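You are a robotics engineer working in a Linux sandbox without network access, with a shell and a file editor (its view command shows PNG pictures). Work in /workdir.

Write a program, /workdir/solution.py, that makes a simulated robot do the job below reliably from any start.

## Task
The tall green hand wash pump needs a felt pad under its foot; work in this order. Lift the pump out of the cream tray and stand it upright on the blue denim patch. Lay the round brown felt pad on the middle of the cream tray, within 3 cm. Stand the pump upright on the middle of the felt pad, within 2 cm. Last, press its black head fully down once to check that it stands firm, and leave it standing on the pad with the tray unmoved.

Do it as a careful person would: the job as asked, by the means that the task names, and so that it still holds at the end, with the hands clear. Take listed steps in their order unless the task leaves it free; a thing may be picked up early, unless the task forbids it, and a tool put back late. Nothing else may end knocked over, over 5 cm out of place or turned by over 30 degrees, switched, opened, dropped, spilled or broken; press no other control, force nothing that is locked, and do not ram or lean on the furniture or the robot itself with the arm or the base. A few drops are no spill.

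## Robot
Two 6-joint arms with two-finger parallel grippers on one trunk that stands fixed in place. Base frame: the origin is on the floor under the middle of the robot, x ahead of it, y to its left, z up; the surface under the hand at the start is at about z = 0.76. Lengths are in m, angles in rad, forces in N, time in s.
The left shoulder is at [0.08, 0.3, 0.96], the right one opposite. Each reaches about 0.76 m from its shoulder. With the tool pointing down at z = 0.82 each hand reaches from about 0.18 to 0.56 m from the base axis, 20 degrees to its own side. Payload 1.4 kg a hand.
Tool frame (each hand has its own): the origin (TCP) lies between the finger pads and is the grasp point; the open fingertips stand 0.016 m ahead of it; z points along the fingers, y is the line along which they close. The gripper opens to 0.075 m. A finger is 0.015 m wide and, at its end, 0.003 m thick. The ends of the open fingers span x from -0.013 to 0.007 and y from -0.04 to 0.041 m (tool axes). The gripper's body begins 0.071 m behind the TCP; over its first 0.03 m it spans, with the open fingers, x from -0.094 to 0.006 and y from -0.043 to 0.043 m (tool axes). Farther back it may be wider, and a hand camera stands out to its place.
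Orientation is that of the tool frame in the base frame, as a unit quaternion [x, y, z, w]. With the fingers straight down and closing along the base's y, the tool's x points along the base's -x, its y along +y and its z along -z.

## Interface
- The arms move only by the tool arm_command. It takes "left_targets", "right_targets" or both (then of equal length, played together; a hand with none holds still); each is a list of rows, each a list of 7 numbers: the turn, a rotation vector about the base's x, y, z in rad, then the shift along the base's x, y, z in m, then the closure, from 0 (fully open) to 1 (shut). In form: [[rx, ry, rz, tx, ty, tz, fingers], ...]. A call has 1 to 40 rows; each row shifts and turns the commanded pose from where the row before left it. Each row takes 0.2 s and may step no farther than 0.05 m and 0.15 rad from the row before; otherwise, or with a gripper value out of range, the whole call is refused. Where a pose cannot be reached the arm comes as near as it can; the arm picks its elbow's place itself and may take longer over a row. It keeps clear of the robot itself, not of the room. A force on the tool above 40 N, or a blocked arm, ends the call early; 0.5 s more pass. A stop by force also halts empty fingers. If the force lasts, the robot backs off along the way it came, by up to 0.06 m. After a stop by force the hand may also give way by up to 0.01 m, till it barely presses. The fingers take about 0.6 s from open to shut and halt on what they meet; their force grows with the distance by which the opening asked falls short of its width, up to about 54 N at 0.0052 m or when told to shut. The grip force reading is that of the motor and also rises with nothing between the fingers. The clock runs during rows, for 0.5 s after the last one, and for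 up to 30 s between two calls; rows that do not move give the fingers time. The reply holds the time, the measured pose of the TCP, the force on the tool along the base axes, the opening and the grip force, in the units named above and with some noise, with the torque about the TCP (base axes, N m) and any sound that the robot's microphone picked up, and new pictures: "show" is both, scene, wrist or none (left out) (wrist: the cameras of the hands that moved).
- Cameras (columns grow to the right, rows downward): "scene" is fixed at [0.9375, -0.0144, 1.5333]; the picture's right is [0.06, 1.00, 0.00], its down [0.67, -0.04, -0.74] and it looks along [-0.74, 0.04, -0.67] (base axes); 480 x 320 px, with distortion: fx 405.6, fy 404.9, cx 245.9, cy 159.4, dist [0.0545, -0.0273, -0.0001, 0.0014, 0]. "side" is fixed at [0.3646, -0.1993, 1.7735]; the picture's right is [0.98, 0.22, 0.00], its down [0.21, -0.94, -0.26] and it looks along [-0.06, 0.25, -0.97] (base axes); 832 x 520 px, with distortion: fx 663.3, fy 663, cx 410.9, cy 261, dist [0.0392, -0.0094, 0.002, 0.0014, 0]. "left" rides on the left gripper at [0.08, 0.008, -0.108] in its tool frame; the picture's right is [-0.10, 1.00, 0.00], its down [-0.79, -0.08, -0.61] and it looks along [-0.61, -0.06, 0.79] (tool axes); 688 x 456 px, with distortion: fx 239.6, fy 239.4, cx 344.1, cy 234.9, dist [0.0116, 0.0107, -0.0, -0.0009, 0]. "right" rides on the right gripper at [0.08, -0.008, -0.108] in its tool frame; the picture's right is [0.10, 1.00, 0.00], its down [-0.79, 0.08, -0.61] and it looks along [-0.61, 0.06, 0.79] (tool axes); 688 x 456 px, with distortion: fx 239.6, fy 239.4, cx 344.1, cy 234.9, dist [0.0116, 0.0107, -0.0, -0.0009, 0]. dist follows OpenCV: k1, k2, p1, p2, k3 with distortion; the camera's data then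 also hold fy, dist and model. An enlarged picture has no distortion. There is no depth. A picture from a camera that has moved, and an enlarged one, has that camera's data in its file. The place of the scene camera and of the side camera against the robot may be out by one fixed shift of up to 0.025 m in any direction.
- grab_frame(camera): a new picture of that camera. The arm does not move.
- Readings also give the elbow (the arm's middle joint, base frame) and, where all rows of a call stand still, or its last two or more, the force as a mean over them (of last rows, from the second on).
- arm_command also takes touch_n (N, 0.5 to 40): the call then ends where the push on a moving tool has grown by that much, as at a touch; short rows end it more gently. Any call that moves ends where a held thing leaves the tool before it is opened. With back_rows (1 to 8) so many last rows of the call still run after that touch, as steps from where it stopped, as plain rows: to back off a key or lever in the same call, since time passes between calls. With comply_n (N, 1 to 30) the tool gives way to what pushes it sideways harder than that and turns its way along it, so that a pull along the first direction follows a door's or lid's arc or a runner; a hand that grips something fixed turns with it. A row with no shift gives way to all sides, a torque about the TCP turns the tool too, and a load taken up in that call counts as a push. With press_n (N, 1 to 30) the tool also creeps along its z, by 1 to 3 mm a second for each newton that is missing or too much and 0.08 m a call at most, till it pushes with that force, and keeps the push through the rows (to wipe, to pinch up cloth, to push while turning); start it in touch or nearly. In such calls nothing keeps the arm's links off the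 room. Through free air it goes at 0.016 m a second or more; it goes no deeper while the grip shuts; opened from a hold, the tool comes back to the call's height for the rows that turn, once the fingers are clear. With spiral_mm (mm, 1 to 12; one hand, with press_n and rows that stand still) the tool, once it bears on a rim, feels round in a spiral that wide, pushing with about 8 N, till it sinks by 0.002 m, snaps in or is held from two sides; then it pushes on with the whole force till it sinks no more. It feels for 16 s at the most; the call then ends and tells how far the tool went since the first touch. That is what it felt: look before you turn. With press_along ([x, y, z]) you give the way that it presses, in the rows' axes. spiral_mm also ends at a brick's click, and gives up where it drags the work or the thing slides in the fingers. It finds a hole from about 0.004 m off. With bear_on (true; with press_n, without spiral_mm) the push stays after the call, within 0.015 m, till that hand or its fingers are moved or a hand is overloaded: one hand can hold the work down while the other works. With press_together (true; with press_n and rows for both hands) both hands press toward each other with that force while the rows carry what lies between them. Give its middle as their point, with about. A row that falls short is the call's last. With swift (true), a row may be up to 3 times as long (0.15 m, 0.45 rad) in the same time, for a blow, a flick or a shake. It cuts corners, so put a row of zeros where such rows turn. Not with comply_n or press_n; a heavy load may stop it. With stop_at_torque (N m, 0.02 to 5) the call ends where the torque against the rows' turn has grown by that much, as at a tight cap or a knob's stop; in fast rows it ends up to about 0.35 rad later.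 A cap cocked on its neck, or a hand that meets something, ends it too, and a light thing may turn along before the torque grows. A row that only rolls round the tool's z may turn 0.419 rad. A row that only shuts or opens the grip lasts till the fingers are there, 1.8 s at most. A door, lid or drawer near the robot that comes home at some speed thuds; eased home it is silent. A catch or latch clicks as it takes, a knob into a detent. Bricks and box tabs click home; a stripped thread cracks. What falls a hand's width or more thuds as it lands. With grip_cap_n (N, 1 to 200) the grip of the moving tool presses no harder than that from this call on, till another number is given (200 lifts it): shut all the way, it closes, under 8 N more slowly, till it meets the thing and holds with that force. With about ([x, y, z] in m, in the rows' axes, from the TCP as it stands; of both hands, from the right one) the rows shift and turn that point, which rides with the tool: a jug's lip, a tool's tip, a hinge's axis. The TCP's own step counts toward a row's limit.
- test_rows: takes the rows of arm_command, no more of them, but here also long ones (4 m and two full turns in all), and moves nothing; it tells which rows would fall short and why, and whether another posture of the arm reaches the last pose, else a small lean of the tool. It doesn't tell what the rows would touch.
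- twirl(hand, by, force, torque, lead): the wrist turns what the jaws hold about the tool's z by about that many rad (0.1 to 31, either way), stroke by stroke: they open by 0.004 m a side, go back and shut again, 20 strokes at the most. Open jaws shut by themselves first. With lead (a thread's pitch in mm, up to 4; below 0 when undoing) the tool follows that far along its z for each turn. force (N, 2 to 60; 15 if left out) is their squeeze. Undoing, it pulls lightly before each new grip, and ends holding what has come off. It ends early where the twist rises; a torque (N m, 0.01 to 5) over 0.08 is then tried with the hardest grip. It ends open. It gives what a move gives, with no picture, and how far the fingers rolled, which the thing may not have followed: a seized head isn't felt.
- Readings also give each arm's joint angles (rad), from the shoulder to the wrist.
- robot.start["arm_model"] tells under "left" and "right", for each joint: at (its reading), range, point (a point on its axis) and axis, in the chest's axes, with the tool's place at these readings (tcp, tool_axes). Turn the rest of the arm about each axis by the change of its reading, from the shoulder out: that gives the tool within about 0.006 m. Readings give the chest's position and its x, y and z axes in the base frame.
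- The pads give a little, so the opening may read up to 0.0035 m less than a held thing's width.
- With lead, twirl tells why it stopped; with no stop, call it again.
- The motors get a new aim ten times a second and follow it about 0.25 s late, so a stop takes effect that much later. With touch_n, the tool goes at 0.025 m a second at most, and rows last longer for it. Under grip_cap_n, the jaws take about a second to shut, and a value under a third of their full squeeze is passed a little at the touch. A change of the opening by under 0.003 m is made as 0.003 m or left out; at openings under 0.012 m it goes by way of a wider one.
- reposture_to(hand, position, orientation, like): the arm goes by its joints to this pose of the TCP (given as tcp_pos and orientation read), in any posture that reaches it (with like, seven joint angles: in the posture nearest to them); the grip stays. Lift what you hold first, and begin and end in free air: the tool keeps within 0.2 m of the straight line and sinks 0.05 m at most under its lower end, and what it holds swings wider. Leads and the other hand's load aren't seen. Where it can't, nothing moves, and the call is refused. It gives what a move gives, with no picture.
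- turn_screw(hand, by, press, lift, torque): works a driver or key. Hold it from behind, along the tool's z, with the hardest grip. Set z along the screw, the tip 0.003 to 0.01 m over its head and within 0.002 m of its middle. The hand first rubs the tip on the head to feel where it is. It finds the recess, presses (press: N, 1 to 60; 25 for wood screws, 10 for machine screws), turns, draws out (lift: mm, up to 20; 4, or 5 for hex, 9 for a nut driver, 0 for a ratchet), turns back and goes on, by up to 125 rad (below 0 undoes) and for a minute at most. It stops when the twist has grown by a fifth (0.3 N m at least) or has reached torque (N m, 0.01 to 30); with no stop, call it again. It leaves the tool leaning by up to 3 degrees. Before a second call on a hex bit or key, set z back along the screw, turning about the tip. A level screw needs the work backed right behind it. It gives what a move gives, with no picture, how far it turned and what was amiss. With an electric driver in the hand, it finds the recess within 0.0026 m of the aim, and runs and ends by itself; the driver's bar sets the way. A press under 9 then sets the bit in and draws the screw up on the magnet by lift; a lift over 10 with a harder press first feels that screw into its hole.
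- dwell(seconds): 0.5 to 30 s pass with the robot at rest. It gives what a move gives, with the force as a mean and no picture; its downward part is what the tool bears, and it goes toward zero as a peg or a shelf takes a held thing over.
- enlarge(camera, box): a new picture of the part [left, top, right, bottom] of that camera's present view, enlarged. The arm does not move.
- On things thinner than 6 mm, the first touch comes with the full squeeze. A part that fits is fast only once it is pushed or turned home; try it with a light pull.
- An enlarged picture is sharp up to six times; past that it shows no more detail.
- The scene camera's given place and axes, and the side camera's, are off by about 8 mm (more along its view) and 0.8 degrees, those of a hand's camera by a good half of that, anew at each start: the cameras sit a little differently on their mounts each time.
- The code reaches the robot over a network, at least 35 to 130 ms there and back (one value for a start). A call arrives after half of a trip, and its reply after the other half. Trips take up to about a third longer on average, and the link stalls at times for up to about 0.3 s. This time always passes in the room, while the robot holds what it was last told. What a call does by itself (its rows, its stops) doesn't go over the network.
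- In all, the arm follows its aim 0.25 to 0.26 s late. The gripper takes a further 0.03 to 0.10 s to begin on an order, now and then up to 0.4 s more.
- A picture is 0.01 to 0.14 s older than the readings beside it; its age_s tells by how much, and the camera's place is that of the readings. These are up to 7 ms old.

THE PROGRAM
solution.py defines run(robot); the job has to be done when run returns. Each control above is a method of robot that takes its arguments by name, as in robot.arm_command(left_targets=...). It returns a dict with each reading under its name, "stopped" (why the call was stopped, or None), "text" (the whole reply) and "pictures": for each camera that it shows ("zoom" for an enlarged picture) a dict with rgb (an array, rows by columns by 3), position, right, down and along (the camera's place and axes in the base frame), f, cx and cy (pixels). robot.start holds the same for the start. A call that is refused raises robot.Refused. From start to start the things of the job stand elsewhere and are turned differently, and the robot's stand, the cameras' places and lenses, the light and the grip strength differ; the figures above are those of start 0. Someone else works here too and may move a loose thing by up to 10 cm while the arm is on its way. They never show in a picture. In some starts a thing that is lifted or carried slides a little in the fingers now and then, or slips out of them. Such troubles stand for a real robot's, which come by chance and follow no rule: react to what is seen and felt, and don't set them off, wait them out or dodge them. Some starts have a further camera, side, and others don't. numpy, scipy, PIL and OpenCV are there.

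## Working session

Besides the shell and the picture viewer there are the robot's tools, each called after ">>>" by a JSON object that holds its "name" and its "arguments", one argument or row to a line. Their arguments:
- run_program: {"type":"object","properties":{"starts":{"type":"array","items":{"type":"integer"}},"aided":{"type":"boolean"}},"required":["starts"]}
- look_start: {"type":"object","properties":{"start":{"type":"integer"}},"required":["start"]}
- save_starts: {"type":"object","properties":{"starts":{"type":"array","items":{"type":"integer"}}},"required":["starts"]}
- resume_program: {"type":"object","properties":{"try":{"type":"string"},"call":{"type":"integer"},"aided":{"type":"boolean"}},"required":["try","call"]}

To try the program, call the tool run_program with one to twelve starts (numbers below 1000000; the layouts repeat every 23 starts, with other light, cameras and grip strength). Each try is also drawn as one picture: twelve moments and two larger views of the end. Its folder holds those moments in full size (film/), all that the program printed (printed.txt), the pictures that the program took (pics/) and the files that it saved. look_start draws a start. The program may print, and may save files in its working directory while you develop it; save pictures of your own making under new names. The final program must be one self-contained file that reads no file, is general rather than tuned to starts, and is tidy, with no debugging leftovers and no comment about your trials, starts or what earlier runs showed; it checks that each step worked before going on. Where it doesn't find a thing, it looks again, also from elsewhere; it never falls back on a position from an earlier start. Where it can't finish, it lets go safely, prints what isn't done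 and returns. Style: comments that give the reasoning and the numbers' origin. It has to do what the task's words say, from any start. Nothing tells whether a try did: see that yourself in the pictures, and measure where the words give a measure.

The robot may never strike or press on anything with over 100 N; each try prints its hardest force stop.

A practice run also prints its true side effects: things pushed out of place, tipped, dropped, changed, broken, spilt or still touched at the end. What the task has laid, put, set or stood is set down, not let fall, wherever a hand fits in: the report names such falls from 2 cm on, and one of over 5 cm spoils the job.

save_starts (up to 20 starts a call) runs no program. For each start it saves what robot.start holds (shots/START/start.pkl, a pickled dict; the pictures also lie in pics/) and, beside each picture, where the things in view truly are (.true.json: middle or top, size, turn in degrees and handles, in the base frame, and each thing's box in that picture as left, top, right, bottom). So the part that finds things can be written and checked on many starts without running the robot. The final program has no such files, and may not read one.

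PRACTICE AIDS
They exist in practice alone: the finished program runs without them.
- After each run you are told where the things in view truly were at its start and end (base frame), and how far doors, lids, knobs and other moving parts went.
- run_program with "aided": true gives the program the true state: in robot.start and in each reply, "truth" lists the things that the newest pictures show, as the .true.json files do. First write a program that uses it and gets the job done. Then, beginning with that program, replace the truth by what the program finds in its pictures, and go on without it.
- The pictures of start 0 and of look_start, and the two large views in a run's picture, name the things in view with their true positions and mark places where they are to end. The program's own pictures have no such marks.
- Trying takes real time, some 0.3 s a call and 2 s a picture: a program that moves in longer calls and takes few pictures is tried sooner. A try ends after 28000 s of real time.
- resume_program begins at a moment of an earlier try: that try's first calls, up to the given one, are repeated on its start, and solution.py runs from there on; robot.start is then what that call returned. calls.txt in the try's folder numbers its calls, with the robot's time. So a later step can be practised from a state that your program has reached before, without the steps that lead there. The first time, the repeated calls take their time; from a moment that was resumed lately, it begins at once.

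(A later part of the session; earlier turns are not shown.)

```bash
cd /workdir && cat build.sh && wc -l src/*.py && cat src/d_job.py
```

```text
#!/bin/bash
cd /workdir
python3 - "$@" <<'P'
import sys
parts=[open(f'src/{f}.py').read().rstrip('\n') for f in ('a_core','b_arm','c_vision','d_job')]
s='\n\n\n'.join(parts)+'\n'
if 'final' not in sys.argv: s+=open('dev/hook.py').read()
open('solution.py','w').write(s);compile(s,'solution.py','exec');print(s.count('\n'),'lines')
P
  118 src/a_core.py
  185 src/b_arm.py
  385 src/c_vision.py
  478 src/d_job.py
 1166 total
# Spots at which each camera looks in turn while searching; together they cover the work area.
LOOKOUTS = {"left": np.array([[0.48, 0.05, TABLE], [0.48, 0.28, TABLE], [0.45, -0.15, TABLE]]),
            "right": np.array([[0.48, 0.02, TABLE], [0.48, -0.22, TABLE], [0.45, 0.15, TABLE]])}
TIP = np.array([0.003, 0.0, 0.016])         # the fingers' leading corner, in the tool's axes
HOLD_HEIGHT = 0.105                         # high on the bottle's straight part, so that it hangs
PUMP_WEIGHT = 2.7                           # N, from the arm's sag with the pump in hand
CARRY_HEIGHT = TABLE + Tray.RIM + 0.018     # the foot just clears the rim, so a slip ends low
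STROKE = 0.013                              # the head's travel: the bare stem's length
STROKE_FORCE = 12.5                         # N that its spring takes at the bottom, by the arm's bending
SETBACKS = 12                               # so many may happen before the job is given up


def apart(a, b):
    """Level distance."""
    return np.linalg.norm((a - b)[:2])


class Job:
    """The steps of the job, and what is known of the things meanwhile."""

    def __init__(self, robot):
        self.left, self.right = Arm(robot, "left"), Arm(robot, "right")
        for arm in (self.left, self.right):
            arm.mount_error = mount_error(View(arm, robot.start["pictures"][arm.side]))
        # Until a thing has been seen, its place only says where to look first.
        middle, side = LOOKOUTS["left"][:2]
        self.pump, self.tray, self.pad = Pump(middle + Tray.FLOOR * UP), Tray(middle), Pad(side)
        self.denim = None
        self.between = np.zeros(3)      # a place as the left arm has it, less as the right arm has it
        self.at_tray = {}               # for each arm, the view that calibrated it at the tray
        self.held = None                # while the pump is held: its foot and axes in the tool's axes
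        self.lean = None                # the right hand's lean for this hold
        self.collar = None              # where the collar shows while the pump hasn't slid
        self.stood_at = None            # the pump on the pad, as the waiting right camera has it
        self.pressed = False

    # ---- Seeing

    def look(self, arm, *things, anywhere=False):
        """Take a picture and find the things afresh; the view if all of them show, else None."""
        view, found = arm.view(), []
        for thing in things:
            # Someone may have moved it by 0.1 m.
            area = WORK_AREA if anywhere else (thing.pos[:2] - 0.12, thing.pos[:2] + 0.12)
            if locate(view, thing, *area, found):
                found.append(thing)
        if found:
            arm.adopt(view)
        return view if len(found) == len(things) else None

    def watch(self, arm, point, back=0.2):
        """Hold the camera so that it sees a point aslant: outlines seen from above are ambiguous."""
        yaw = arm.bearing(point)
        for distance in back + np.array([0, -0.04, 0.04, -0.08, 0.08, 0.12, 0.16]):
            pos = np.r_[(point - distance * heading(yaw))[:2], OVERHEAD - 0.015]
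            axes = tool_axes(yaw, np.radians(35))
            if arm.spare(pos, axes) > 0.05:
                break
        if np.linalg.norm(pos - arm.pos) > 0.02:
            arm.travel(pos, axes, self.pump.pos)

    def watch_tray(self):
        """Bring the left camera back to its view of the tray: the same posture has the same errors."""
        self.left.adopt(self.at_tray["left"])
        self.watch(self.left, self.tray.pos)

    def find(self, arm, *things):
        """Look from where the hand is, then from other places, until all the things show."""
        view = self.look(arm, *things)
        for spot in (things[0].pos, *LOOKOUTS[arm.side]):
            if view:
                break
            self.watch(arm, spot, 0.17)
            view = self.look(arm, *things, anywhere=True)
        if not view:
            names = (type(thing).__name__.lower() for thing in things)
            raise Setback("can't see the " + " and the ".join(names))
        return view

    def find_patch(self):
        """Have the left camera find the denim patch, from far enough back to leave the right hand room."""
        beside = self.tray.pos + [0, -0.3, 0]
        for spot, back in ((self.denim, 0.36), (self.denim, 0.3), (self.tray.pos, 0.24), (beside, 0.36)):
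            if spot is not None:
                self.watch(self.left, spot, back)
                denim = find_denim(self.left.view())
                if denim is not None:
                    self.denim = denim
                    return
        raise Setback("can't see the denim patch")

    def survey(self):
        """Find the things, and relate the two arms by way of the tray."""
        self.watch(self.left, LOOKOUTS["left"][0], 0.23)
        self.look(self.left, self.pump, self.tray, self.pad, anywhere=True)
        self.watch(self.left, self.tray.pos)
        self.at_tray["left"] = self.find(self.left, self.pump, self.tray)
        self.denim = find_denim(self.at_tray["left"])
        if self.denim is None:
            self.find_patch()
        tray = copy.copy(self.tray)
        self.watch(self.right, self.pump.pos, 0.16)
        self.find(self.right, self.pump, tray)
        self.between = (self.tray.pos - tray.pos) * [1, 1, 0]

    # ---- Moving the pump (right hand)

    def facing(self, point, back, lean):
        """The right hand's pose this far short of a point; drawn back, it may lean less to stay in reach."""
        yaw = self.right.bearing(point)
        for less in np.radians([0, 10, 20, 30] if back else [0]):
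            pose = point - back * heading(yaw), tool_axes(yaw, lean - less)
            if self.right.spare(*pose) > 0:
                break
        return pose

    def grasp_pump(self, goal):
        """Take the bottle from the side, looking again at each stage of the approach."""
        arm = self.right
        self.find(arm, self.pump)
        # About 60 degrees keeps the gripper's body off the head and its camera off the table.
        self.lean = max(np.radians([60, 70, 50]), key=lambda lean: min(0.1, *(
            arm.spare(*self.facing(place + HOLD_HEIGHT * UP, 0, lean)) for place in (self.pump.pos, goal))))
        for back, rise in ((0.11, 0.03), (0.055, 0.0), (0.0, 0.0)):
            aimed = self.pump.pos
            pose = self.facing(aimed + (HOLD_HEIGHT + rise) * UP, back, self.lean)
            if rise:
                arm.travel(*pose, aimed)
            else:
                arm.go(*pose, 0.003 + back / 20)
            view = self.look(arm, self.pump)
            if not view or apart(self.pump.pos, aimed) > 0.008 + back / 5:
                raise Setback("the pump isn't where it was")
        arm.go(*self.facing(self.pump.pos + HOLD_HEIGHT * UP, 0, self.lean), 0.003)
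        arm.shut(40)    # many times the pump's weight, so that it doesn't swing in the fingers
        tcp, tool = arm.pose
        self.held, self.collar = ((self.pump.pos - tcp) @ tool, tool.T), None
        self.see_in_hand()
        if self.tray.inside(self.pump.pos + self.between) > 0:
            # The pump comes back to this spot, so this is the place to relate the two arms exactly.
            self.spy()
            self.at_tray["right"] = view

    def holds_pump(self):
        return self.held is not None and abs(self.right.width - 2 * Pump.RADIUS) < 0.005

    def held_pump(self):
        tcp, tool = self.right.pose
        return Pump(tcp + tool @ self.held[0], tool @ self.held[1])

    def see_in_hand(self):
        """Check the hold, and follow the pump if it has slid down in the fingers."""
        if not self.holds_pump():
            raise Setback("the pump isn't in the fingers")
        shift = self.held_pump().collar_shift(self.right.view())
        if shift is not None:
            self.collar = shift if self.collar is None else max(self.collar, shift)     # it can't slide up
            foot, axes = self.held
            self.held = foot + (shift - self.collar) * axes[:, 2], axes

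    def spy(self):
        """Where the left camera sees the foot of the held pump, while that stands on something.

        The holding hand's camera sees neither the foot nor what is under it.
        """
        felt = self.held_pump().pos
        self.watch_tray()
        pump = HeldPump(np.r_[(felt + self.between)[:2], self.pump.pos[2]], slack=HeldPump.STANDING)
        if not locate(self.left.view(), pump, pump.pos[:2] - 0.04, pump.pos[:2] + 0.04, calibrate=False):
            raise Setback("the left camera can't see the held pump")
        self.between = (pump.pos - felt) * [1, 1, 0]
        return pump.pos

    def holding_pose(self, foot):
        """The right hand's pose that has the held pump upright with its foot here."""
        axes = tool_axes(self.right.bearing(foot), self.lean)
        axes = turn(np.cross(axes @ self.held[1][:, 2], UP)) @ axes
        return foot - axes @ self.held[0], axes

    def carry(self, place=None):
        """Bring the pump at carrying height over a place that the left camera has seen, or just lift it."""
        foot = self.held_pump().pos if place is None else place - self.between
        self.right.go(*self.holding_pose(np.r_[foot[:2], CARRY_HEIGHT]), 0.004, 0.015, PUMP_WEIGHT)
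        self.see_in_hand()

    def set_down(self, place):
        """Lower the pump onto a place that the left camera has seen, until that bears its weight."""
        arm, foot = self.right, place - self.between
        arm.go(*self.holding_pose(foot + 0.018 * UP), 0.003, 0.012)
        self.see_in_hand()
        if not arm.touch_down(*self.holding_pose(foot), PUMP_WEIGHT, 0.03):
            raise Setback("the pump met nothing to stand on")
        self.pump = Pump(np.r_[self.held_pump().pos[:2], foot[2]])

    def let_go(self):
        """Open in stages, so that the bent wrist can't flick the pump as it springs back; then withdraw."""
        arm = self.right
        self.held = None
        for gap in (0.004, 0.004, 0.009):
            arm.open_to(2 * Pump.RADIUS + gap)
        arm.open_to(Arm.WIDEST)
        pos = arm.pos
        arm.go(*self.facing(pos + 0.005 * UP, 0.055, self.lean), 0.01, 0.015)
        arm.go(*self.facing(pos + 0.03 * UP, 0.11, self.lean))

    def pump_to_denim(self):
        self.grasp_pump(self.denim)
        self.carry()
        for _ in range(3):      # follow the patch if it has been moved meanwhile
            aimed = self.denim
            self.carry(aimed)
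            self.find_patch()
            if apart(self.denim, aimed) < 0.015:
                break
        self.set_down(self.denim)
        self.let_go()
        # Denim has to show all round the near half of the foot, which the pump itself doesn't hide.
        view = self.find(self.right, self.pump)
        ring = self.pump.pos + 0.032 * heading(self.right.bearing(self.pump.pos) + np.linspace(1.4, 4.9, 16))
        if view.denim_at(ring).sum() < 0.7 * view.shows(view.project(ring)).sum():
            raise Setback("the pump isn't on the denim patch")

    def pump_to_pad(self):
        """The pad is narrower than the foot: the pump stands level only within 0.014 m of its middle."""
        arm = self.right
        self.grasp_pump(self.tray.pos)
        for allowed in (0.004, 0.005, 0.007, 0.008):
            self.carry()
            if "right" in self.at_tray:
                arm.adopt(self.at_tray["right"])
            # Look at the pad at the last moment, with the pump waiting beside it and not hiding it.
            self.carry(self.tray.pos + self.tray.axes @ [0, -0.06, 0])
            if self.pad_off_middle() > 0.022:
                raise Undone("the pad has left the middle of the tray")
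            top = np.r_[self.pad.pos[:2], TABLE + Tray.FLOOR + Pad.HEIGHT]
            self.carry(top)
            self.set_down(top)
            if apart(self.spy(), top) < allowed:
                break
            arm.lift_off(0.008, PUMP_WEIGHT)
        else:
            raise Setback("the pump keeps missing the middle of the pad")
        self.let_go()
        view, pump, pad = self.left.view(), Pump(top), copy.copy(self.pad)
        if not locate(view, pump, top[:2] - 0.05, top[:2] + 0.05, calibrate=False):
            raise Setback("the pump isn't standing upright on the pad")
        # The foot has to hide the pad, and to leave room for the 0.004 that pressing may shift it.
        if apart(pump.pos, top) > 0.009 or locate(view, pad, top[:2] - 0.12, top[:2] + 0.12, calibrate=False):
            raise Setback("the pump isn't on the middle of the pad")
        self.watch(arm, self.pump.pos)
        self.find(arm, self.pump)
        self.stood_at, self.pump = self.pump.pos, pump

    def pump_has_stayed(self):
        """The right camera doesn't move once the pump is on the pad, so it shows even a small shift."""
        pump = Pump(self.stood_at)
        return self.look(self.right, pump) and apart(pump.pos, self.stood_at) < 0.007

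    # ---- Laying the pad (left hand)

    def tip_pose(self, place, lean, twist=0.0):
        """The left hand's pose with its fingertips at a place, headed twist off the arm's own way."""
        axes = tool_axes(self.left.bearing(place) + twist, lean)
        return place - axes @ TIP, axes

    def tray_leans(self):
        """The leans with which the left hand reaches the tray's middle.

        Some lean lets the camera see the fingers' goal; past 45 degrees it would meet the table.
        """
        leans, above = np.radians([25, 35, 45]), self.tray.pos + 0.06 * UP
        return [lean for lean in leans if self.left.spare(*self.tip_pose(above, lean)) > 0.1] or leans[-1:]

    def pad_grip(self, view, opening):
        """The lean and twist with which the left hand has most room round the pad."""
        arm, pad, choices = self.left, self.pad.pos, []
        others = clutter(view, pad, 0.16)
        others = others[(self.tray.inside(others) < -0.04) & (np.linalg.norm(others - pad, axis=1) > 0.025)]
        for lean in self.tray_leans():
            for twist in np.radians(np.arange(-100, 101, 20)):
                pos, axes = self.tip_pose(pad, lean, twist)
                if min(arm.spare(pos, axes), arm.spare(pos + 0.07 * UP, axes)) < 0.05:
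                    continue
                skin = pos + Fingers.skin(opening) @ axes.T
                height = skin[:, 2] - TABLE
                room = np.hypot(self.tray.inside(skin), np.maximum(height - Tray.RIM, 0)).min()
                if len(others):     # their height doesn't show, so take 0.06 m for it
                    across = np.linalg.norm((skin[:, None] - others)[..., :2], axis=-1).min(1)
                    room = min(room, np.hypot(across, np.maximum(height - 0.06, 0)).min())
                # 0.018 m of room is ample; given that, take the plainest pose.
                choices.append((min(room, 0.018) - 0.003 * abs(twist) - 0.01 * lean, lean, twist))
        if not choices:
            raise Setback("the pad is out of reach")
        return max(choices)[1:]

    def holds_pad(self):
        # The opening reads about 0.002 m less than what is held.
        return self.left.closure == 1 and abs(self.left.width - 2 * Pad.RADIUS + 0.002) < 0.005

    def pad_off_middle(self):
        self.watch_tray()
        self.at_tray["left"] = self.find(self.left, self.pad, self.tray)
        return apart(self.pad.pos, self.tray.pos)

    def leave_pad(self, pos, axes, below=0.015):
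        """Set the pad down; open just off the surface, as fingers that bear on the tray would drag it."""
        arm = self.left
        arm.touch_down(pos, axes, 1.0, below)
        arm.lift_off(0.0025)
        arm.open_to(2 * Pad.RADIUS + 0.008)
        arm.go(arm.pos + 0.05 * UP, arm.pose[1], 0.01, 0.015)
        arm.open_to(Arm.WIDEST)

    def carry_pad(self, place, lean, twist=0.0, height=Tray.RIM + 0.013):
        if not self.holds_pad():
            raise Setback("the pad isn't in the fingers")
        self.left.go(*self.tip_pose(np.r_[place[:2], TABLE + height], lean, twist), 0.0035, 0.02)

    def pick_pad(self):
        """Pinch the pad by its edge and lift it over the rim's height; returns the hand's lean."""
        arm, opening = self.left, 2 * Pad.RADIUS + 0.016
        self.watch(arm, self.pad.pos, 0.12)
        view = self.find(arm, self.pad, self.tray)
        self.pad.pos[2] = TABLE + Tray.FLOOR * (self.tray.inside(self.pad.pos) > 0)
        lean, twist = self.pad_grip(view, opening)
        arm.open_to(opening)
        for rise in (0.07, 0.018):
            aimed = self.pad.pos
            arm.travel(*self.tip_pose(aimed + rise * UP, lean, twist), self.pump.pos, 0.002 + rise / 25)
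            if not self.look(arm, self.pad) or apart(self.pad.pos, aimed) > 0.004 + rise / 5:
                raise Setback("the pad isn't where it was")
        # The pad is thinner than the arm is exact, so the fingers feel for the table and shut along it.
        if not arm.touch_down(*self.tip_pose(self.pad.pos, lean, twist), 1.5):
            raise Setback("the fingers didn't reach the table")
        arm.lift_off(0.0003, steps=2)   # more would wind the arm up till it jumps above the pad
        arm.shut(10)    # gently, as felt squashes
        self.carry_pad(self.pad.pos, lean, twist)
        return lean

    def lay_pad(self):
        lean = self.pick_pad()
        for _ in range(3):      # follow the tray if it has been moved meanwhile
            aimed, lean = self.tray.pos, max(lean, min(self.tray_leans()))
            self.carry_pad(aimed, lean)
            self.find(self.left, self.tray)
            if apart(self.tray.pos, aimed) < 0.03:
                break
        self.pad = Pad(np.r_[self.tray.pos[:2], TABLE + Tray.FLOOR])
        self.carry_pad(self.pad.pos, lean)
        self.carry_pad(self.pad.pos, lean, height=Tray.FLOOR + 0.016)
        self.leave_pad(*self.tip_pose(self.pad.pos, lean))
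        if self.pad_off_middle() > 0.018:   # 0.03 is allowed; the rest is for the camera's error
            raise Setback("the pad isn't on the middle of the tray")

    # ---- Pressing the head (left hand)

    def tip_depth(self, pump):
        """How far the left fingertips are below the top of the unpressed head, as their camera sees it.

        The pump is followed from picture to picture, with a short reach, so
        that the dark gap under the pressed head can't pass for its neck.
        """
        view = self.left.view()
        fit(view, [pump], reaches=(7, 5, 3, 2, 2))
        return Pump.TOP - (view.tcp + view.tool @ TIP - pump.pos) @ pump.axes[:, 2]

    def touch_head(self):
        """Rest the shut fingers on the middle of the head; returns the TCP's place there."""
        arm = self.left
        for lean in np.radians([35, 40, 45, 50, 60]):   # the steeper the hand, the stiffer it presses
            if arm.spare(*self.tip_pose(self.pump.pos + (Pump.TOP + 0.03) * UP, lean)) > 0.15:
                break
        arm.shut(30)
        for back, rise in ((0.06, 0.03), (0.0, 0.016), (0.0, 0.008)):
            if not self.pump_has_stayed():
                raise Undone("the pump has left the pad")
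            aimed = self.pump.pos
            above = aimed + (Pump.TOP + rise) * UP - back * heading(arm.bearing(aimed))
            arm.go(*self.tip_pose(above, lean), 0.003 + back / 20, 0.02)
            if not self.look(arm, self.pump) or apart(self.pump.pos, aimed) > 0.012:
                raise Setback("the pump isn't where it was")
        for rise in (0.004, 0.0):
            pos, axes = self.tip_pose(self.pump.pos + (Pump.TOP + rise) * UP, lean)
            arm.move(pos, axes, 0.01)
        return pos

    def press_head(self):
        """One stroke, by load instead of by distance, with the fingertips kept over the pump's axis.

        Under the force that the stroke takes, the arm bends by several
        centimetres, much of it sideways, which would tip the pump off the pad.
        """
        arm, touch = self.left, self.touch_head()
        pump = Pump(self.pump.pos, slack=(0.004, 0.004, 0.004, 0.02, 0.02, 0.02))
        depths, sink, bottomed = [], 0.001, False
        for load in np.linspace(0, min(arm.hardest_push(), 17), 13)[1:]:
            before, axes = arm.pose
            arm.move(np.r_[touch[:2], before[2] - sink], axes, 0.01, -load)
            sink = np.clip(before[2] - arm.pos[2], 0.0005, 0.003)
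            depths.append(self.tip_depth(pump))
            self.pressed = self.pressed or depths[-1] > STROKE / 3
            # Fully down: past the spring's force, about a stroke deep, and no deeper for the last 3 N.
            bottomed = load > STROKE_FORCE and depths[-1] > STROKE - 0.003 and depths[-1] - depths[-3] < 0.001
            if bottomed or depths[-1] > 2 * STROKE:     # as deep as that, the fingers have slid off
                break
        for _ in range(15):
            load = max(load - 3, 0)
            arm.move(np.r_[touch[:2], arm.pos[2] + 0.0035], arm.pose[1], 0.012, -load)
            if load == 0 and arm.pos[2] > touch[2] + 0.007:
                break
        arm.go(touch + 0.025 * UP, arm.pose[1], 0.005, 0.012)
        self.watch_tray()
        if not bottomed and not STROKE - 0.0015 < depths[-1] < STROKE + 0.003:
            raise Setback("the head didn't go fully down")

    def check_end(self):
        if not self.pump_has_stayed():
            raise Setback("the pump didn't stay on the middle of the pad")
        before = self.tray.pos      # as seen before the pump came back
        self.find(self.left, self.pump, self.tray)
        if apart(self.tray.pos, before) > 0.015:    # the camera has it to about 0.008
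            raise Setback("the tray has shifted")

    # ---- After a setback

    def free_left(self):
        """Set down the pad if it is held, where it lay or was to lie, and lift the fingers clear."""
        arm = self.left
        if self.holds_pad():
            self.carry_pad(self.pad.pos, np.arccos(-arm.pose[1][2, 2]))
            self.leave_pad(*arm.pose, 0.06)
        pos, axes = arm.pose
        arm.go(pos + np.clip(OVERHEAD - pos[2], 0, 0.06) * UP, axes, 0.01, 0.025, load=0)
        arm.open_to(Arm.WIDEST)

    def free_right(self):
        """Stand the pump on the denim if it is held, and let go of whatever else the fingers have."""
        if self.holds_pump():
            self.carry()
            self.carry(self.denim)
            self.set_down(self.denim)
        elif self.held is not None:     # it has slipped out, and is to be looked for under the hand
            self.pump = Pump(np.r_[self.held_pump().pos[:2], self.pump.pos[2]])
        if self.right.closure > 0:
            self.let_go()

    def free_hands(self):
        for free in (self.free_left, self.free_right):
            for _ in range(3):
                try:
                    free()
                    break
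                except Setback as setback:
                    print(f"While letting go: {setback}.")


def run(robot):
    job = Job(robot)
    steps = [(job.survey, "find the things"),
             (job.pump_to_denim, "stand the pump on the denim patch"),
             (job.lay_pad, "lay the pad on the middle of the tray"),
             (job.pump_to_pad, "stand the pump on the middle of the pad"),
             (job.press_head, "press the pump's head fully down"),
             (job.check_end, "leave the pump on the pad with the tray unmoved")]
    done = setbacks = 0
    while done < len(steps):
        try:
            steps[done][0]()
            done += 1
        except Setback as setback:
            print(f"Setback: {setback}.")
            job.free_hands()
            done -= isinstance(setback, Undone)
            setbacks += 1
            if job.pressed or setbacks > SETBACKS:      # the head is pressed only once
                print("Not done:", "; ".join(what for _, what in steps[done:]) + ".")
                return
    print("Finished.")
```

```bash
cd /workdir && cat runs/024_start17/trace.txt | head -120; ls runs/024_start17 | head -80
```

```text
     fit Fingers 0.96/77 [392.3 296.8 892.1] tilt [ 0.1 -0.3] moved [-4.7 -0.3  7.1]
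     fit Fingers 0.96/77 [ 401.6 -300.1  877.5] tilt [0.2 0.4] moved [ 3.9  0.6 -5.8]
== survey
1 l mv [-114.7 -129.5   85. ] at [282.1 168.1 969.7] err [-0.2  0.5 -0.3] [ 0.1 -0.1 -0.1] F [1.9 0.4 2.6] w 74.9
2 PIC left foot [435.  50. 764.] tilt [0. 0.]/0 pad [381 285 762] tray [435  50] denim [ 432 -218] 
     locate Pump 1.00/76 [438.6  54.6 764. ] tilt [0. 0.] moved [-41.4   4.6   0. ] dtcp [2.3 2.5 0.4] [ 1.  -0.8 -0.1]
     locate Tray 0.90/87 [439.7  54.2 759.9] tilt [0. 0.] moved [-40.3   4.2  -0.1] dtcp [3.2 2.2 0.2] [ 0.9 -1.  -0.1]
     locate Pad NOT FOUND moved [0. 0. 0.] dtcp [3.2 2.2 0.2] [ 0.9 -1.  -0.1]
== find
3 PIC left foot [435.  50. 764.] tilt [0. 0.]/0 pad [381 285 762] tray [435  50] denim [ 432 -218] 
     locate Pump 1.00/76 [440.5  53.8 764.1] tilt [ 0. -0.] moved [-0.1  0.1  0. ] dtcp [ 0.  -0.  -0.1] [0. 0. 0.]
     locate Tray 0.91/87 [439.7  54.1 759.9] tilt [-0.  0.] moved [ 0.1 -0.1 -0.1] dtcp [ 0. -0.  0.] [-0. -0.  0.]
   >> find_denim [ 437.3 -209.1  764. ]
4 r mv [  0.    0.  101.7] at [ 396.7 -301.2  983.5] err [-1.  -0.5 -1.5] [-0.   0.6  0.1] F [-3.3 -0.9 -2.3] w 74.9
5 r mv [-73.3 246.  -13.5] at [326.3 -54.5 971. ] err [2.9 0.7 1. ] [ 0.2 -0.2 -0.1] F [2.3 2.1 1.4] w 74.9
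== find
6 PIC right foot [435.  50. 764.] tilt [0. 0.]/0 pad [381 285 762] tray [435  50] denim [ 432 -218] 
     locate Pump 1.00/76 [411.8  65.1 764.2] tilt [0. 0.] moved [-28.8  11.3   0. ] dtcp [-16.5  -9.4 -17.9] [-2.6  5.3 -0.2]
     locate Tray 0.87/82 [408.2  62.1 759.8] tilt [-0. -0.] moved [-31.5   7.9  -0.1] dtcp [-18.6 -11.2 -16.9] [-2.9  5.6 -0.2]
== pump_to_denim
== grasp_pump
== find
7 PIC right foot [435.  50. 764.] tilt [0. 0.]/0 pad [381 285 762] tray [435  50] denim [ 432 -218] 
     locate Pump 1.00/76 [408.2  62.  764.3] tilt [0. 0.] moved [-0.2  0.1  0. ] dtcp [ 0.   0.2 -0.2] [0. 0. 0.]
8 r mv [ 0.   0.  31.1] at [306.2 -66.4 984.2] err [-1.5 -0.8 -0.8] [-0.1  0.2  0.1] F [-0.5  0.3 -5.1] w 74.9
9 r mv [25.8 49.1  0.8] at [332.3 -19.  986.3] err [ 0.3 -1.7  1.3] [ 0.1 -0.4 -0.5] F [3.4 3.  1.4] w 74.9
10 r mv [ -0.3   1.7 -86.9] at [331.8 -13.7 900.8] err [-0.2  3.5  1.4] [ 0.3 -0.1  0.4] F [-0.5 -0.4  2. ] w 74.9
11 PIC right foot [435.  50. 764.] tilt [0. 0.]/0 pad [381 285 762] tray [435  50] denim [ 432 -218] 
     locate Pump 0.93/71 [411.7  55.8 764.4] tilt [0. 0.] moved [ 3.5 -6.2  0. ] dtcp [-0.2 -0.7 -1.2] [ 0.6  1.  -1.5]
12 r mv [ 41.5  31.1 -30.2] at [373.   16.1 869.7] err [-0.  -0.7  0.3] [0.3 0.1 0. ] F [-2.6 -2.6  1.3] w 74.9
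13 PIC right foot [435.  50. 764.] tilt [0. 0.]/0 pad [381 285 762] tray [435  50] denim [ 432 -218] 
     locate Pump 0.92/70 [411.8  54.9 764.3] tilt [-0.  0.] moved [ 0.  -0.9 -0. ] dtcp [-0.4 -0.3  0.1] [-0.   0.1 -0.1]
14 r mv [39.1 39.2 -0.5] at [412.   54.2 869. ] err [ 0.2 -0.7 -0.3] [-0.3 -0.1 -0.2] F [-2.7 -4.5  0.3] w 74.9
15 PIC right foot [435.  50. 764.] tilt [0. 0.]/0 pad [381 285 762] tray [435  50] denim [ 432 -218] 
     locate Pump 0.88/64 [409.7  56.7 764.3] tilt [-0. -0.] moved [-2.1  1.8 -0. ] dtcp [-0.7 -0.6  0.2] [-0.2  0.1  0.1]
16 r mv [-1.5  3.1  0.1] at [409.9  57.6 869.9] err [0.1 0.8 0.6] [ 0.3 -0.   0.2] F [-3.3 -3.   0.4] w 74.9
17 r grip 1.00 w 45.6 36.0 at [409.3  58.1 869.5]
18 PIC right foot [434.  51. 764.] tilt [0. 0.]/0 pad [381 285 762] tray [435  50] denim [ 432 -218] 
   >> collar_shift -1.0000000000000078
== watch_tray
19 PIC left foot [434.  51. 764.] tilt [0. 0.]/0 pad [381 285 762] tray [435  50] denim [ 432 -218] 
     locate HeldPump 1.00/44 [439.2  55.1 764.2] tilt [0.2 0.2] moved [-2.1  6.3 -0.1] dtcp [ 0. -0.  0.] [-0. -0.  0.]
   >> spy [439.2  55.1 764.2]
== carry
20 r mv [ 0.   0.  47.7] at [410.3  56.9 915.2] err [ 1.  -1.1 -1.9] [-0.1  0.  -0.1] F [ 0.5  0.1 -5.2] w 45.6
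21 PIC right foot [432.2  51.  808. ] tilt [1. 0.]/0 pad [381 285 762] tray [435  50] denim [ 432 -218] 
   >> collar_shift -1.5000000000000082
== carry
22 r mv [  -2.1 -263.1    2.4] at [ 408.4 -206.2  919.6] err [ 0.2 -0.1  1.9] [-0.1 -0.2  0.2] F [ 3.4  2.  -2.9] w 45.6
23 PIC right foot [ 430.8 -208.2  815. ] tilt [-1. -1.]/1 pad [381 285 762] tray [435  50] denim [ 432 -218] 
   >> collar_shift -0.5000000000000073
== find_patch
24 l mv [-62.4 -90.2   0.1] at [223.   80.9 967.9] err [ 0.1  0.8 -2.1] [0.4 0.2 0.1] F [-1.9  3.1 -1.8] w 74.9
25 PIC left foot [ 430.8 -208.2  815. ] tilt [-1. -1.]/1 pad [381 285 762] tray [435  50] denim [ 432 -218] 
   >> find_denim [ 438.3 -220.3  764. ]
== set_down
26 r mv [  0.8 -11.1 -31.9] at [ 409.5 -217.9  890.6] err [ 0.3 -0.6  2.9] [ 0.2 -0.3  0. ] F [-2.9  0.2 -0.4] w 45.6
27 PIC right foot [ 432.8 -218.5  787. ] tilt [-1. -1.]/1 pad [381 285 762] tray [435  50] denim [ 432 -218] 
   >> collar_shift -0.5000000000000073
28 r mv [ -0.3   0.6 -14.9] at [ 408.  -216.6  873.3] err [-1.2  0.7 -2.4] [-0.1  0.4 -0.4] F [-0.4 -1.1  0.8] w 45.6
29 r mv [ 0.  0. -2.] at [ 408.3 -217.   871.3] err [ 0.3 -0.3 -0. ] [-0.1  0.1  0.1] F [-0.8 -0.9 -1.6] w 45.6
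30 r mv [ 0.  0. -2.] at [ 409.6 -216.5  870.4] err [1.4 0.4 1.1] [ 0.1 -0.2 -0.1] F [0.2 0.3 1. ] w 45.6
31 r mv [0. 0. 0.] at [ 409.8 -216.8  869. ] err [ 0.2 -0.3 -1.4] [ 0.  -0.1 -0. ] F [-0.7  0.7  0.5] w 45.6
32 r mv [-1.6 -0.2 -2. ] at [ 409.4 -216.5  868.7] err [1.1 0.5 1.7] [ 0.  -0.3  0. ] F [ 1.6 -1.5  1.1] w 45.6
33 r mv [0. 0. 0.] at [ 409.  -216.4  868.5] err [-0.4  0.1 -0.2] [ 0.   0.  -0.1] F [ 0.3 -0.2  0. ] w 45.6
34 r mv [0. 0. 0.] at [ 408.6 -216.3  868. ] err [-0.4  0.1 -0.5] [0.1 0.  0. ] F [ 0.  -0.1  1. ] w 45.6
35 r mv [0. 0. 0.] at [ 408.2 -216.2  867.3] err [-0.5  0.1 -0.7] [-0.   0.1  0. ] F [ 0.4 -1.   1.8] w 45.6
36 r mv [0. 0. 0.] at [ 407.8 -216.4  866.6] err [-0.4 -0.2 -0.7] [-0.   0.2 -0. ] F [-0.9 -0.1  1.9] w 45.6
== let_go
37 r grip 0.32 w 50.7 0.1 at [ 406.3 -216.4  864.8]
38 r grip 0.32 w 50.7 0.1 at [ 406.3 -216.4  864.8]
39 r grip 0.25 w 55.8 0.0 at [ 405.8 -216.6  863.9]
40 r grip 0.00 w 74.9 0.1 at [ 404.9 -216.6  863.3]
41 r mv [-53.5 -12.9   5. ] at [ 349.4 -228.7  865.1] err [-2.   0.8 -3.3] [-0.1  1.   0.4] F [2.5 1.5 0.4] w 74.9
42 r mv [-51.4 -13.8  28.3] at [ 300.5 -245.5  894.7] err [ 2.5 -3.1  1.4] [-0.1 -0.5 -0.4] F [-0.3  0.8  3. ] w 74.9
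== find
43 PIC right foot [ 433. -221.  764.] tilt [0. 0.]/0 pad [381 285 762] tray [435  50] denim [ 432 -218] 
     locate Pump 0.95/72 [ 407.8 -214.3  764. ] tilt [-0.  0.] moved [ 1.   3.5 -0. ] dtcp [1. 2. 2.] [ 0.6 -0.2  0.3]
== pick_pad
44 l mv [137.1 204.8   2.1] at [360.4 283.1 970.3] err [ 0.3 -2.6  0.3] [-0.1 -0.  -0.4] F [-4.1 -0.7 -2. ] w 74.9
== find
45 PIC left foot [ 433. -221.  764.] tilt [0. 0.]/0 pad [381 285 762] tray [435  50] denim [ 432 -218] 
     locate Pad NOT FOUND moved [0. 0. 0.] dtcp [0. 0. 0.] [0. 0. 0.]
     locate Tray 0.90/85 [443.   55.1 759.7] tilt [-0. -0.] moved [ 3.3  0.9 -0.1] dtcp [-0.3 -0.9  2.8] [-0.3 -0.4 -0.1]
46 l mv [-49.9   5.9  -3.1] at [311.2 289.3 972.3] err [1.1 1.3 2.3] [-0.2 -0.5  0.1] F [ 2.6 -1.3  0.8] w 74.9
47 PIC left foot [ 433. -221.  764.] tilt [0. 0.]/0 pad [381 285 762] tray [435  50] denim [ 432 -218] 
     locate Pad 1.00/32 [387.2 290.7 759.9] tilt [ 0. -0.] moved [-92.8  10.7  -0.1] dtcp [1.1 0.1 1. ] [ 0.  -0.1 -0. ]
     locate Tray 0.90/92 [441.8  56.2 759.8] tilt [-0. -0.] moved [-1.2  1.1  0. ] dtcp [ 0.2 -0.   0.4] [-0.   0.1  0.1]
== pad_grip
== tray_leans
   >> pad_grip [25.  0.]
48 l grip 0.41 w 44.1 0.2 at [310.8 289.8 972.4]
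49 l mv [  70.     0.8 -126.6] at [379.  289.1 846.4] err [-1.8 -1.5  0.6] [ 0.2  0.2 -0. ] F [-3.6 -0.1  0.4] w 44.1
50 PIC left foot [ 433. -221.  764.] tilt [0. 0.]/0 pad [381 285 762] tray [435  50] denim [ 432 -218] 
     locate Pad 1.00/32 [388.1 288.7 759.9] tilt [ 0. -0.] moved [ 3.3 -1.8 -0.1] dtcp [0.  0.  2.5] [ 0.  -0.3 -0. ]
51 l mv [  5.1  -0.3 -55.2] at [385.3 288.7 793.6] err [ 1.2 -0.1 -0.1] [-0.   0.   0.2] F [ 0.3 -2.   2. ] w 44.1
52 PIC left foot [ 433. -221.  764.] tilt [0. 0.]/0 pad [381 285 762] tray [435  50] denim [ 432 -218] 
     locate Pad 1.00/32 [388.7 287.6 759.9] tilt [ 0. -0.] moved [ 0.7 -1.1 -0. ] dtcp [-0.1 -0.2 -0. ] [-0.1  0.  -0.2]
53 l mv [ -0.5  -0.8 -11.9] at [384.1 287.3 780.7] err [-0.6 -0.4 -1. ] [ 0.   0.4 -0.2] F [-1.  -0.3  2.7] w 44.1
54 l mv [ 0.  0. -2.] at [384.2 287.3 780.5] err [ 0.1 -0.   1.8] [ 0. -0.  0.] F [-0.2 -0.3  2.7] w 44.1
55 l mv [0. 0. 0.] at [384.  288.7 780.5] err [-0.2  1.3 -0. ] [-0.   0.   0.1] F [-2.5 -0.6  5.9] w 44.1
56 l mv [0. 0. 0.] at [384.  288.2 780.6] err [ 0.  -0.4  0.1] [ 0.  -0.2 -0.2] F [ 1.  -1.   5.1] w 44.1
57 l mv [0. 0. 0.] at [384.2 288.6 780.6] err [0.2 0.3 0. ] [-0.   0.   0.1] F [-1.8 -1.   6.5] w 44.1
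58 l mv [0. 0. 1.] at [384.1 288.5 780.9] err [-0.1 -0.1 -0.7] [ 0.  0. -0.] F [ 1.2 -0.3  1. ] w 44.1
59 l mv [0. 0. 1.] at [384.1 288.3 781. ] err [ 0.  -0.2 -0.9] [-0. -0. -0.] F [ 1.5 -0.1  0. ] w 44.1
60 l grip 1.00 w 25.7 12.0 at [384.  288.2 781. ]
== carry_pad
61 l mv [ 0.7 -0.4 41.8] at [385.2 288.  821.5] err [ 0.5  0.2 -1.3] [-0.1  0.4  0.1] F [ 0.4 -0.4 -3. ] w 25.7
== carry_pad
62 l mv [  53.2 -229.6    1.3] at [438.8  59.8 825.1] err [0.4 1.5 2.3] [-0.1 -0.5  0.9] F [-3.5  3.5  0.2] w 25.7
== find
63 PIC left foot [ 433. -221.  764.] tilt [0. 0.]/0 pad [437  61 803] tray [435  50] denim [ 432 -218] 
     locate Tray 0.90/64 [436.7  51.3 759.9] tilt [-0. -0.] moved [-5.1 -4.9  0.1] dtcp [-2.6  2.7 -6.6] [0.9 0.7 0.6]
== carry_pad
64 l mv [-33.   60.6   4.3] at [402.  124.  819.1] err [-1.1  0.9 -3.7] [ 0.1  0.3 -0.8] F [ 3.6 -1.3 -1.4] w 25.7
65 l mv [ 1.1 -0.9  3.7] at [401.9 122.9 823.1] err [-1.2 -0.2  0.3] [-0.2  0.4 -0. ] F [-0.4  0.3 -2.4] w 25.7
66 l grip 0.52 w 35.9 0.1 at [401.8 122.2 823.5]
67 l grip 0.00 w 74.9 0.0 at [401.9 122.3 823.6]
== watch_tray
68 l mv [-133.9   39.9  147.2] at [272.8 160.  973.6] err [ 3.  -1.4  3.6] [-0.3 -0.7 -0.2] F [1.8 0.4 0.1] w 74.9
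calls.txt
film
film.png
log.pkl
pics
printed.txt
solution.py
trace.txt
v000l.jpg
v000r.jpg
v002l.jpg
v003l.jpg
v006r.jpg
v007r.jpg
v011r.jpg
v013r.jpg
v015r.jpg
v018r.jpg
v019l.jpg
v021r.jpg
v023r.jpg
v025l.jpg
v027r.jpg
v043r.jpg
v045l.jpg
v047l.jpg
v050l.jpg
v052l.jpg
v063l.jpg
v069r.jpg
v071r.jpg
v073r.jpg
v076r.jpg
v079r.jpg
v081r.jpg
v083r.jpg
v084l.jpg
v086l.jpg
v088l.jpg
v092r.jpg
v094r.jpg
v096r.jpg
v114l.jpg
v116l.jpg
v118l.jpg
v121l.jpg
v123l.jpg
v127l.jpg
v129l.jpg
v131l.jpg
v134l.jpg
v136l.jpg
v140l.jpg
v142l.jpg
v144l.jpg
v147l.jpg
v149l.jpg
v153l.jpg
v155l.jpg
v157l.jpg
v160l.jpg
v163l.jpg
v167l.jpg
v169l.jpg
v171l.jpg
v174l.jpg
v176l.jpg
v180l.jpg
v182l.jpg
v184l.jpg
v187l.jpg
v189l.jpg
v193l.jpg
v195l.jpg
v197l.jpg
v200l.jpg
v202l.jpg
v206l.jpg
v208l.jpg
v210l.jpg
```

```bash
cd /workdir && sed -n 120,330p runs/024_start17/trace.txt | grep -v "^[0-9]* r mv" | cut -c1-170 | sed -n 30,120p
```

```text
     locate Pad NOT FOUND moved [0. 0. 0.] dtcp [0. 0. 0.] [0. 0. 0.]
     locate Tray 0.84/79 [440.   54.  759.9] tilt [-0. -0.] moved [ 0.4 -0.3 -0. ] dtcp [0.1 0.1 0.1] [ 0.  -0.   0.1]
87 l mv [39.7 -7.9  3.2] at [332.7 138.2 969.5] err [-1.2  1.3 -0.5] [ 0.   0.3 -0.2] F [-5.2  1.3 -3.1] w 74.9
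88 PIC left foot [433.8 -12.8 814. ] tilt [-1.  1.]/1 pad [402 119 766] tray [435  50] denim [ 432 -218] 
     locate Pad 1.00/32 [405.4 123.9 763.9] tilt [ 0. -0.] moved [-31.3  72.7  -0.1] dtcp [-0.6  0.4  0.6] [-0. -0. -0.]
     locate Tray 0.86/80 [441.2  55.4 759.9] tilt [-0.  0.] moved [1.2 1.4 0. ] dtcp [-0.4  0.5  0.4] [ 0.1 -0.   0.1]
   >> pad_off_middle 77.61908740146036
   >> Setback: the pad has left the middle of the tray.
== free_hands
== free_left
89 l mv [ 0.  0. 15.] at [333.1 138.2 986.1] err [ 0.8 -0.5  1.1] [ 0.1 -0.   0.1] F [-1.  -0.9 -2.1] w 74.9
90 l grip 0.00 w 74.9 0.0 at [333.1 138.2 986.2]
== free_right
== carry
92 PIC right foot [430.2 -10.8 810. ] tilt [1. 1.]/1 pad [402 119 766] tray [435  50] denim [ 432 -218] 
   >> collar_shift -1.5000000000000082
== carry
94 PIC right foot [ 433.  -219.2  813. ] tilt [ 0. -1.]/1 pad [402 119 766] tray [435  50] denim [ 432 -218] 
   >> collar_shift -1.0000000000000078
== set_down
96 PIC right foot [ 435.8 -224.   785. ] tilt [-1.  0.]/1 pad [402 119 766] tray [435  50] denim [ 432 -218] 
   >> collar_shift -1.5000000000000082
== let_go
106 r grip 0.32 w 50.7 0.0 at [ 405.1 -217.6  864.3]
107 r grip 0.32 w 50.7 0.1 at [ 405.1 -217.6  864.3]
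108 r grip 0.25 w 55.8 0.1 at [ 405.  -217.3  863.8]
109 r grip 0.00 w 74.9 0.1 at [ 405.1 -217.7  863.7]
== lay_pad
== pick_pad
113 l mv [-34.5  40.6 -16.2] at [297.6 178.7 969.7] err [-1.   0.  -0.3] [-0.  -0.1 -0.5] F [ 2.  -1.8  1.3] w 74.9
== find
114 PIC left foot [ 434. -220.  764.] tilt [0. 0.]/0 pad [402 119 766] tray [435  50] denim [ 432 -218] 
     locate Pad NOT FOUND moved [0. 0. 0.] dtcp [0. 0. 0.] [0. 0. 0.]
     locate Tray 0.89/92 [441.2  56.7 759.9] tilt [-0.  0.] moved [ 0.   1.3 -0. ] dtcp [ 0.3 -0.3  0.2] [-0.1 -0.  -0. ]
115 l mv [-43.8  22.9   0. ] at [255.  201.9 971.8] err [0.9 0.6 1.8] [-0.2 -0.5  0.5] F [ 2.2 -0.7  1.9] w 74.9
116 PIC left foot [ 434. -220.  764.] tilt [0. 0.]/0 pad [402 119 766] tray [435  50] denim [ 432 -218] 
     locate Pad NOT FOUND moved [0. 0. 0.] dtcp [0. 0. 0.] [0. 0. 0.]
     locate Tray 0.86/89 [439.7  57.  759.9] tilt [-0. -0.] moved [-1.5  0.4 -0. ] dtcp [ 0.  -0.1  0. ] [-0.   0.   0.1]
117 l mv [ 78.9 -64.9  -1.8] at [333.4 137.6 967.1] err [-0.5  0.7 -2.9] [ 0.3  0.6 -0.2] F [-2.4  1.8 -1.7] w 74.9
118 PIC left foot [ 434. -220.  764.] tilt [0. 0.]/0 pad [402 119 766] tray [435  50] denim [ 432 -218] 
     locate Pad 1.00/32 [407.1 121.3 763.8] tilt [ 0. -0.] moved [ 1.5 -3.1 -0.1] dtcp [-0.   0.1  1.6] [-0.1 -0.2  0. ]
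     locate Tray 0.89/92 [441.   54.3 759.9] tilt [-0.  0.] moved [ 1.2 -2.8  0.1] dtcp [0.2 0.4 0.1] [ 0.1 -0.1  0.1]
== pad_grip
== tray_leans
   >> pad_grip [25. 20.]
119 l grip 0.41 w 44.9 0.1 at [336.3 135.3 968.3]
120 l mv [  65.3  -11.5 -118.5] at [398.7 125.2 851.6] err [-3.   1.4  1.8] [0.3 0.1 0.3] F [-3.9  1.6  1.1] w 44.9
121 PIC left foot [ 434. -220.  764.] tilt [0. 0.]/0 pad [402 119 766] tray [435  50] denim [ 432 -218] 
     locate Pad 1.00/32 [409.4 122.1 763.9] tilt [ 0. -0.] moved [ 3.8 -1.2 -0.1] dtcp [-0.2  0.   3.6] [-0.1 -0.4  0.3]
122 l mv [  6.9  -2.6 -57.6] at [405.9 123.7 798.8] err [0.5 1.1 1.2] [ 0.1 -0.2  0.1] F [-0.6 -0.3  2.4] w 44.9
123 PIC left foot [ 434. -220.  764.] tilt [0. 0.]/0 pad [402 119 766] tray [435  50] denim [ 432 -218] 
     locate Pad NOT FOUND moved [0. 0. 0.] dtcp [0. 0. 0.] [0. 0. 0.]
   >> Setback: the pad isn't where it was.
== free_hands
== free_left
124 l mv [ 0.  0. 60.] at [405.  124.6 855.3] err [-0.9  0.9 -3.6] [ 0.2  0.8 -0.1] F [-0.3  0.1 -2.4] w 44.9
125 l grip 0.00 w 74.9 0.1 at [405.1 124.6 855.3]
== free_right
== lay_pad
== pick_pad
126 l mv [-102.6   51.9  114.7] at [302.6 175.6 970.2] err [ 0.2 -1.   0.2] [-0.4 -0.3  0. ] F [ 2.5 -1.6  1.3] w 74.9
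== find
127 PIC left foot [ 434. -220.  764.] tilt [0. 0.]/0 pad [402 119 766] tray [435  50] denim [ 432 -218] 
     locate Pad NOT FOUND moved [0. 0. 0.] dtcp [0. 0. 0.] [0. 0. 0.]
     locate Tray 0.89/92 [439.7  58.9 760. ] tilt [-0.  0.] moved [-1.2  4.6  0. ] dtcp [-1.3  0.4 -1.6] [0.1 0.4 0.1]
128 l mv [-43.4  23.3   1.5] at [259.5 199.1 971.4] err [ 1.5 -0.1  1.4] [-0.3 -0.4 -0.1] F [ 1.5 -0.1  1.7] w 74.9
129 PIC left foot [ 434. -220.  764.] tilt [0. 0.]/0 pad [402 119 766] tray [435  50] denim [ 432 -218] 
     locate Pad NOT FOUND moved [0. 0. 0.] dtcp [0. 0. 0.] [0. 0. 0.]
     locate Tray 0.89/92 [439.5  60.2 759.9] tilt [-0.  0.] moved [-0.2  1.2 -0. ] dtcp [ 0.  -0.2  0.1] [-0.1  0.   0. ]
130 l mv [ 74.4 -62.   -1.6] at [331.7 138.2 968.2] err [-2.2  1.3 -1.8] [ 0.1  0.6 -0.1] F [-3.1  3.1 -2.1] w 74.9
131 PIC left foot [ 434. -220.  764.] tilt [0. 0.]/0 pad [402 119 766] tray [435  50] denim [ 432 -218] 
     locate Pad 1.00/32 [405.  123.1 763.9] tilt [ 0. -0.] moved [-4.4  1.  -0. ] dtcp [-0.  0.  1.] [-0.1 -0.1 -0. ]
     locate Tray 0.91/94 [439.4  55.5 760. ] tilt [-0.  0.] moved [-0.1 -4.6  0.1] dtcp [ 0.1  0.2 -0.4] [0.1 0.  0. ]
== pad_grip
== tray_leans
   >> pad_grip [25. 20.]
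132 l grip 0.41 w 44.9 0.1 at [333.1 137.  969.1]
133 l mv [  66.4  -11.9 -119.3] at [399.4 125.7 850.9] err [-0.1  0.6  1.1] [-0.3  0.2 -0.1] F [-3.5  2.2  0.4] w 44.9
134 PIC left foot [ 434. -220.  764.] tilt [0. 0.]/0 pad [402 119 766] tray [435  50] denim [ 432 -218] 
     locate Pad 1.00/32 [407.9 123.1 763.9] tilt [ 0. -0.] moved [ 4.4 -1.5 -0.1] dtcp [ 0.  -0.1  2.1] [-0.1 -0.2  0. ]
135 l mv [  4.5  -2.  -55.2] at [403.  122.3 798.5] err [-0.8 -1.4  0.8] [ 0.1 -0.4  0.1] F [0.3 0.5 2.3] w 44.9
136 PIC left foot [ 434. -220.  764.] tilt [0. 0.]/0 pad [402 119 766] tray [435  50] denim [ 432 -218] 
     locate Pad NOT FOUND moved [0. 0. 0.] dtcp [0. 0. 0.] [0. 0. 0.]
   >> Setback: the pad isn't where it was.
== free_hands
== free_left
137 l mv [ 0.  0. 60.] at [401.4 123.5 854.8] err [-1.6  1.3 -3.8] [0.2 0.8 0.3] F [ 1.3  0.1 -3.2] w 44.9
138 l grip 0.00 w 74.9 0.0 at [401.5 123.4 854.8]
== free_right
== lay_pad
== pick_pad
```

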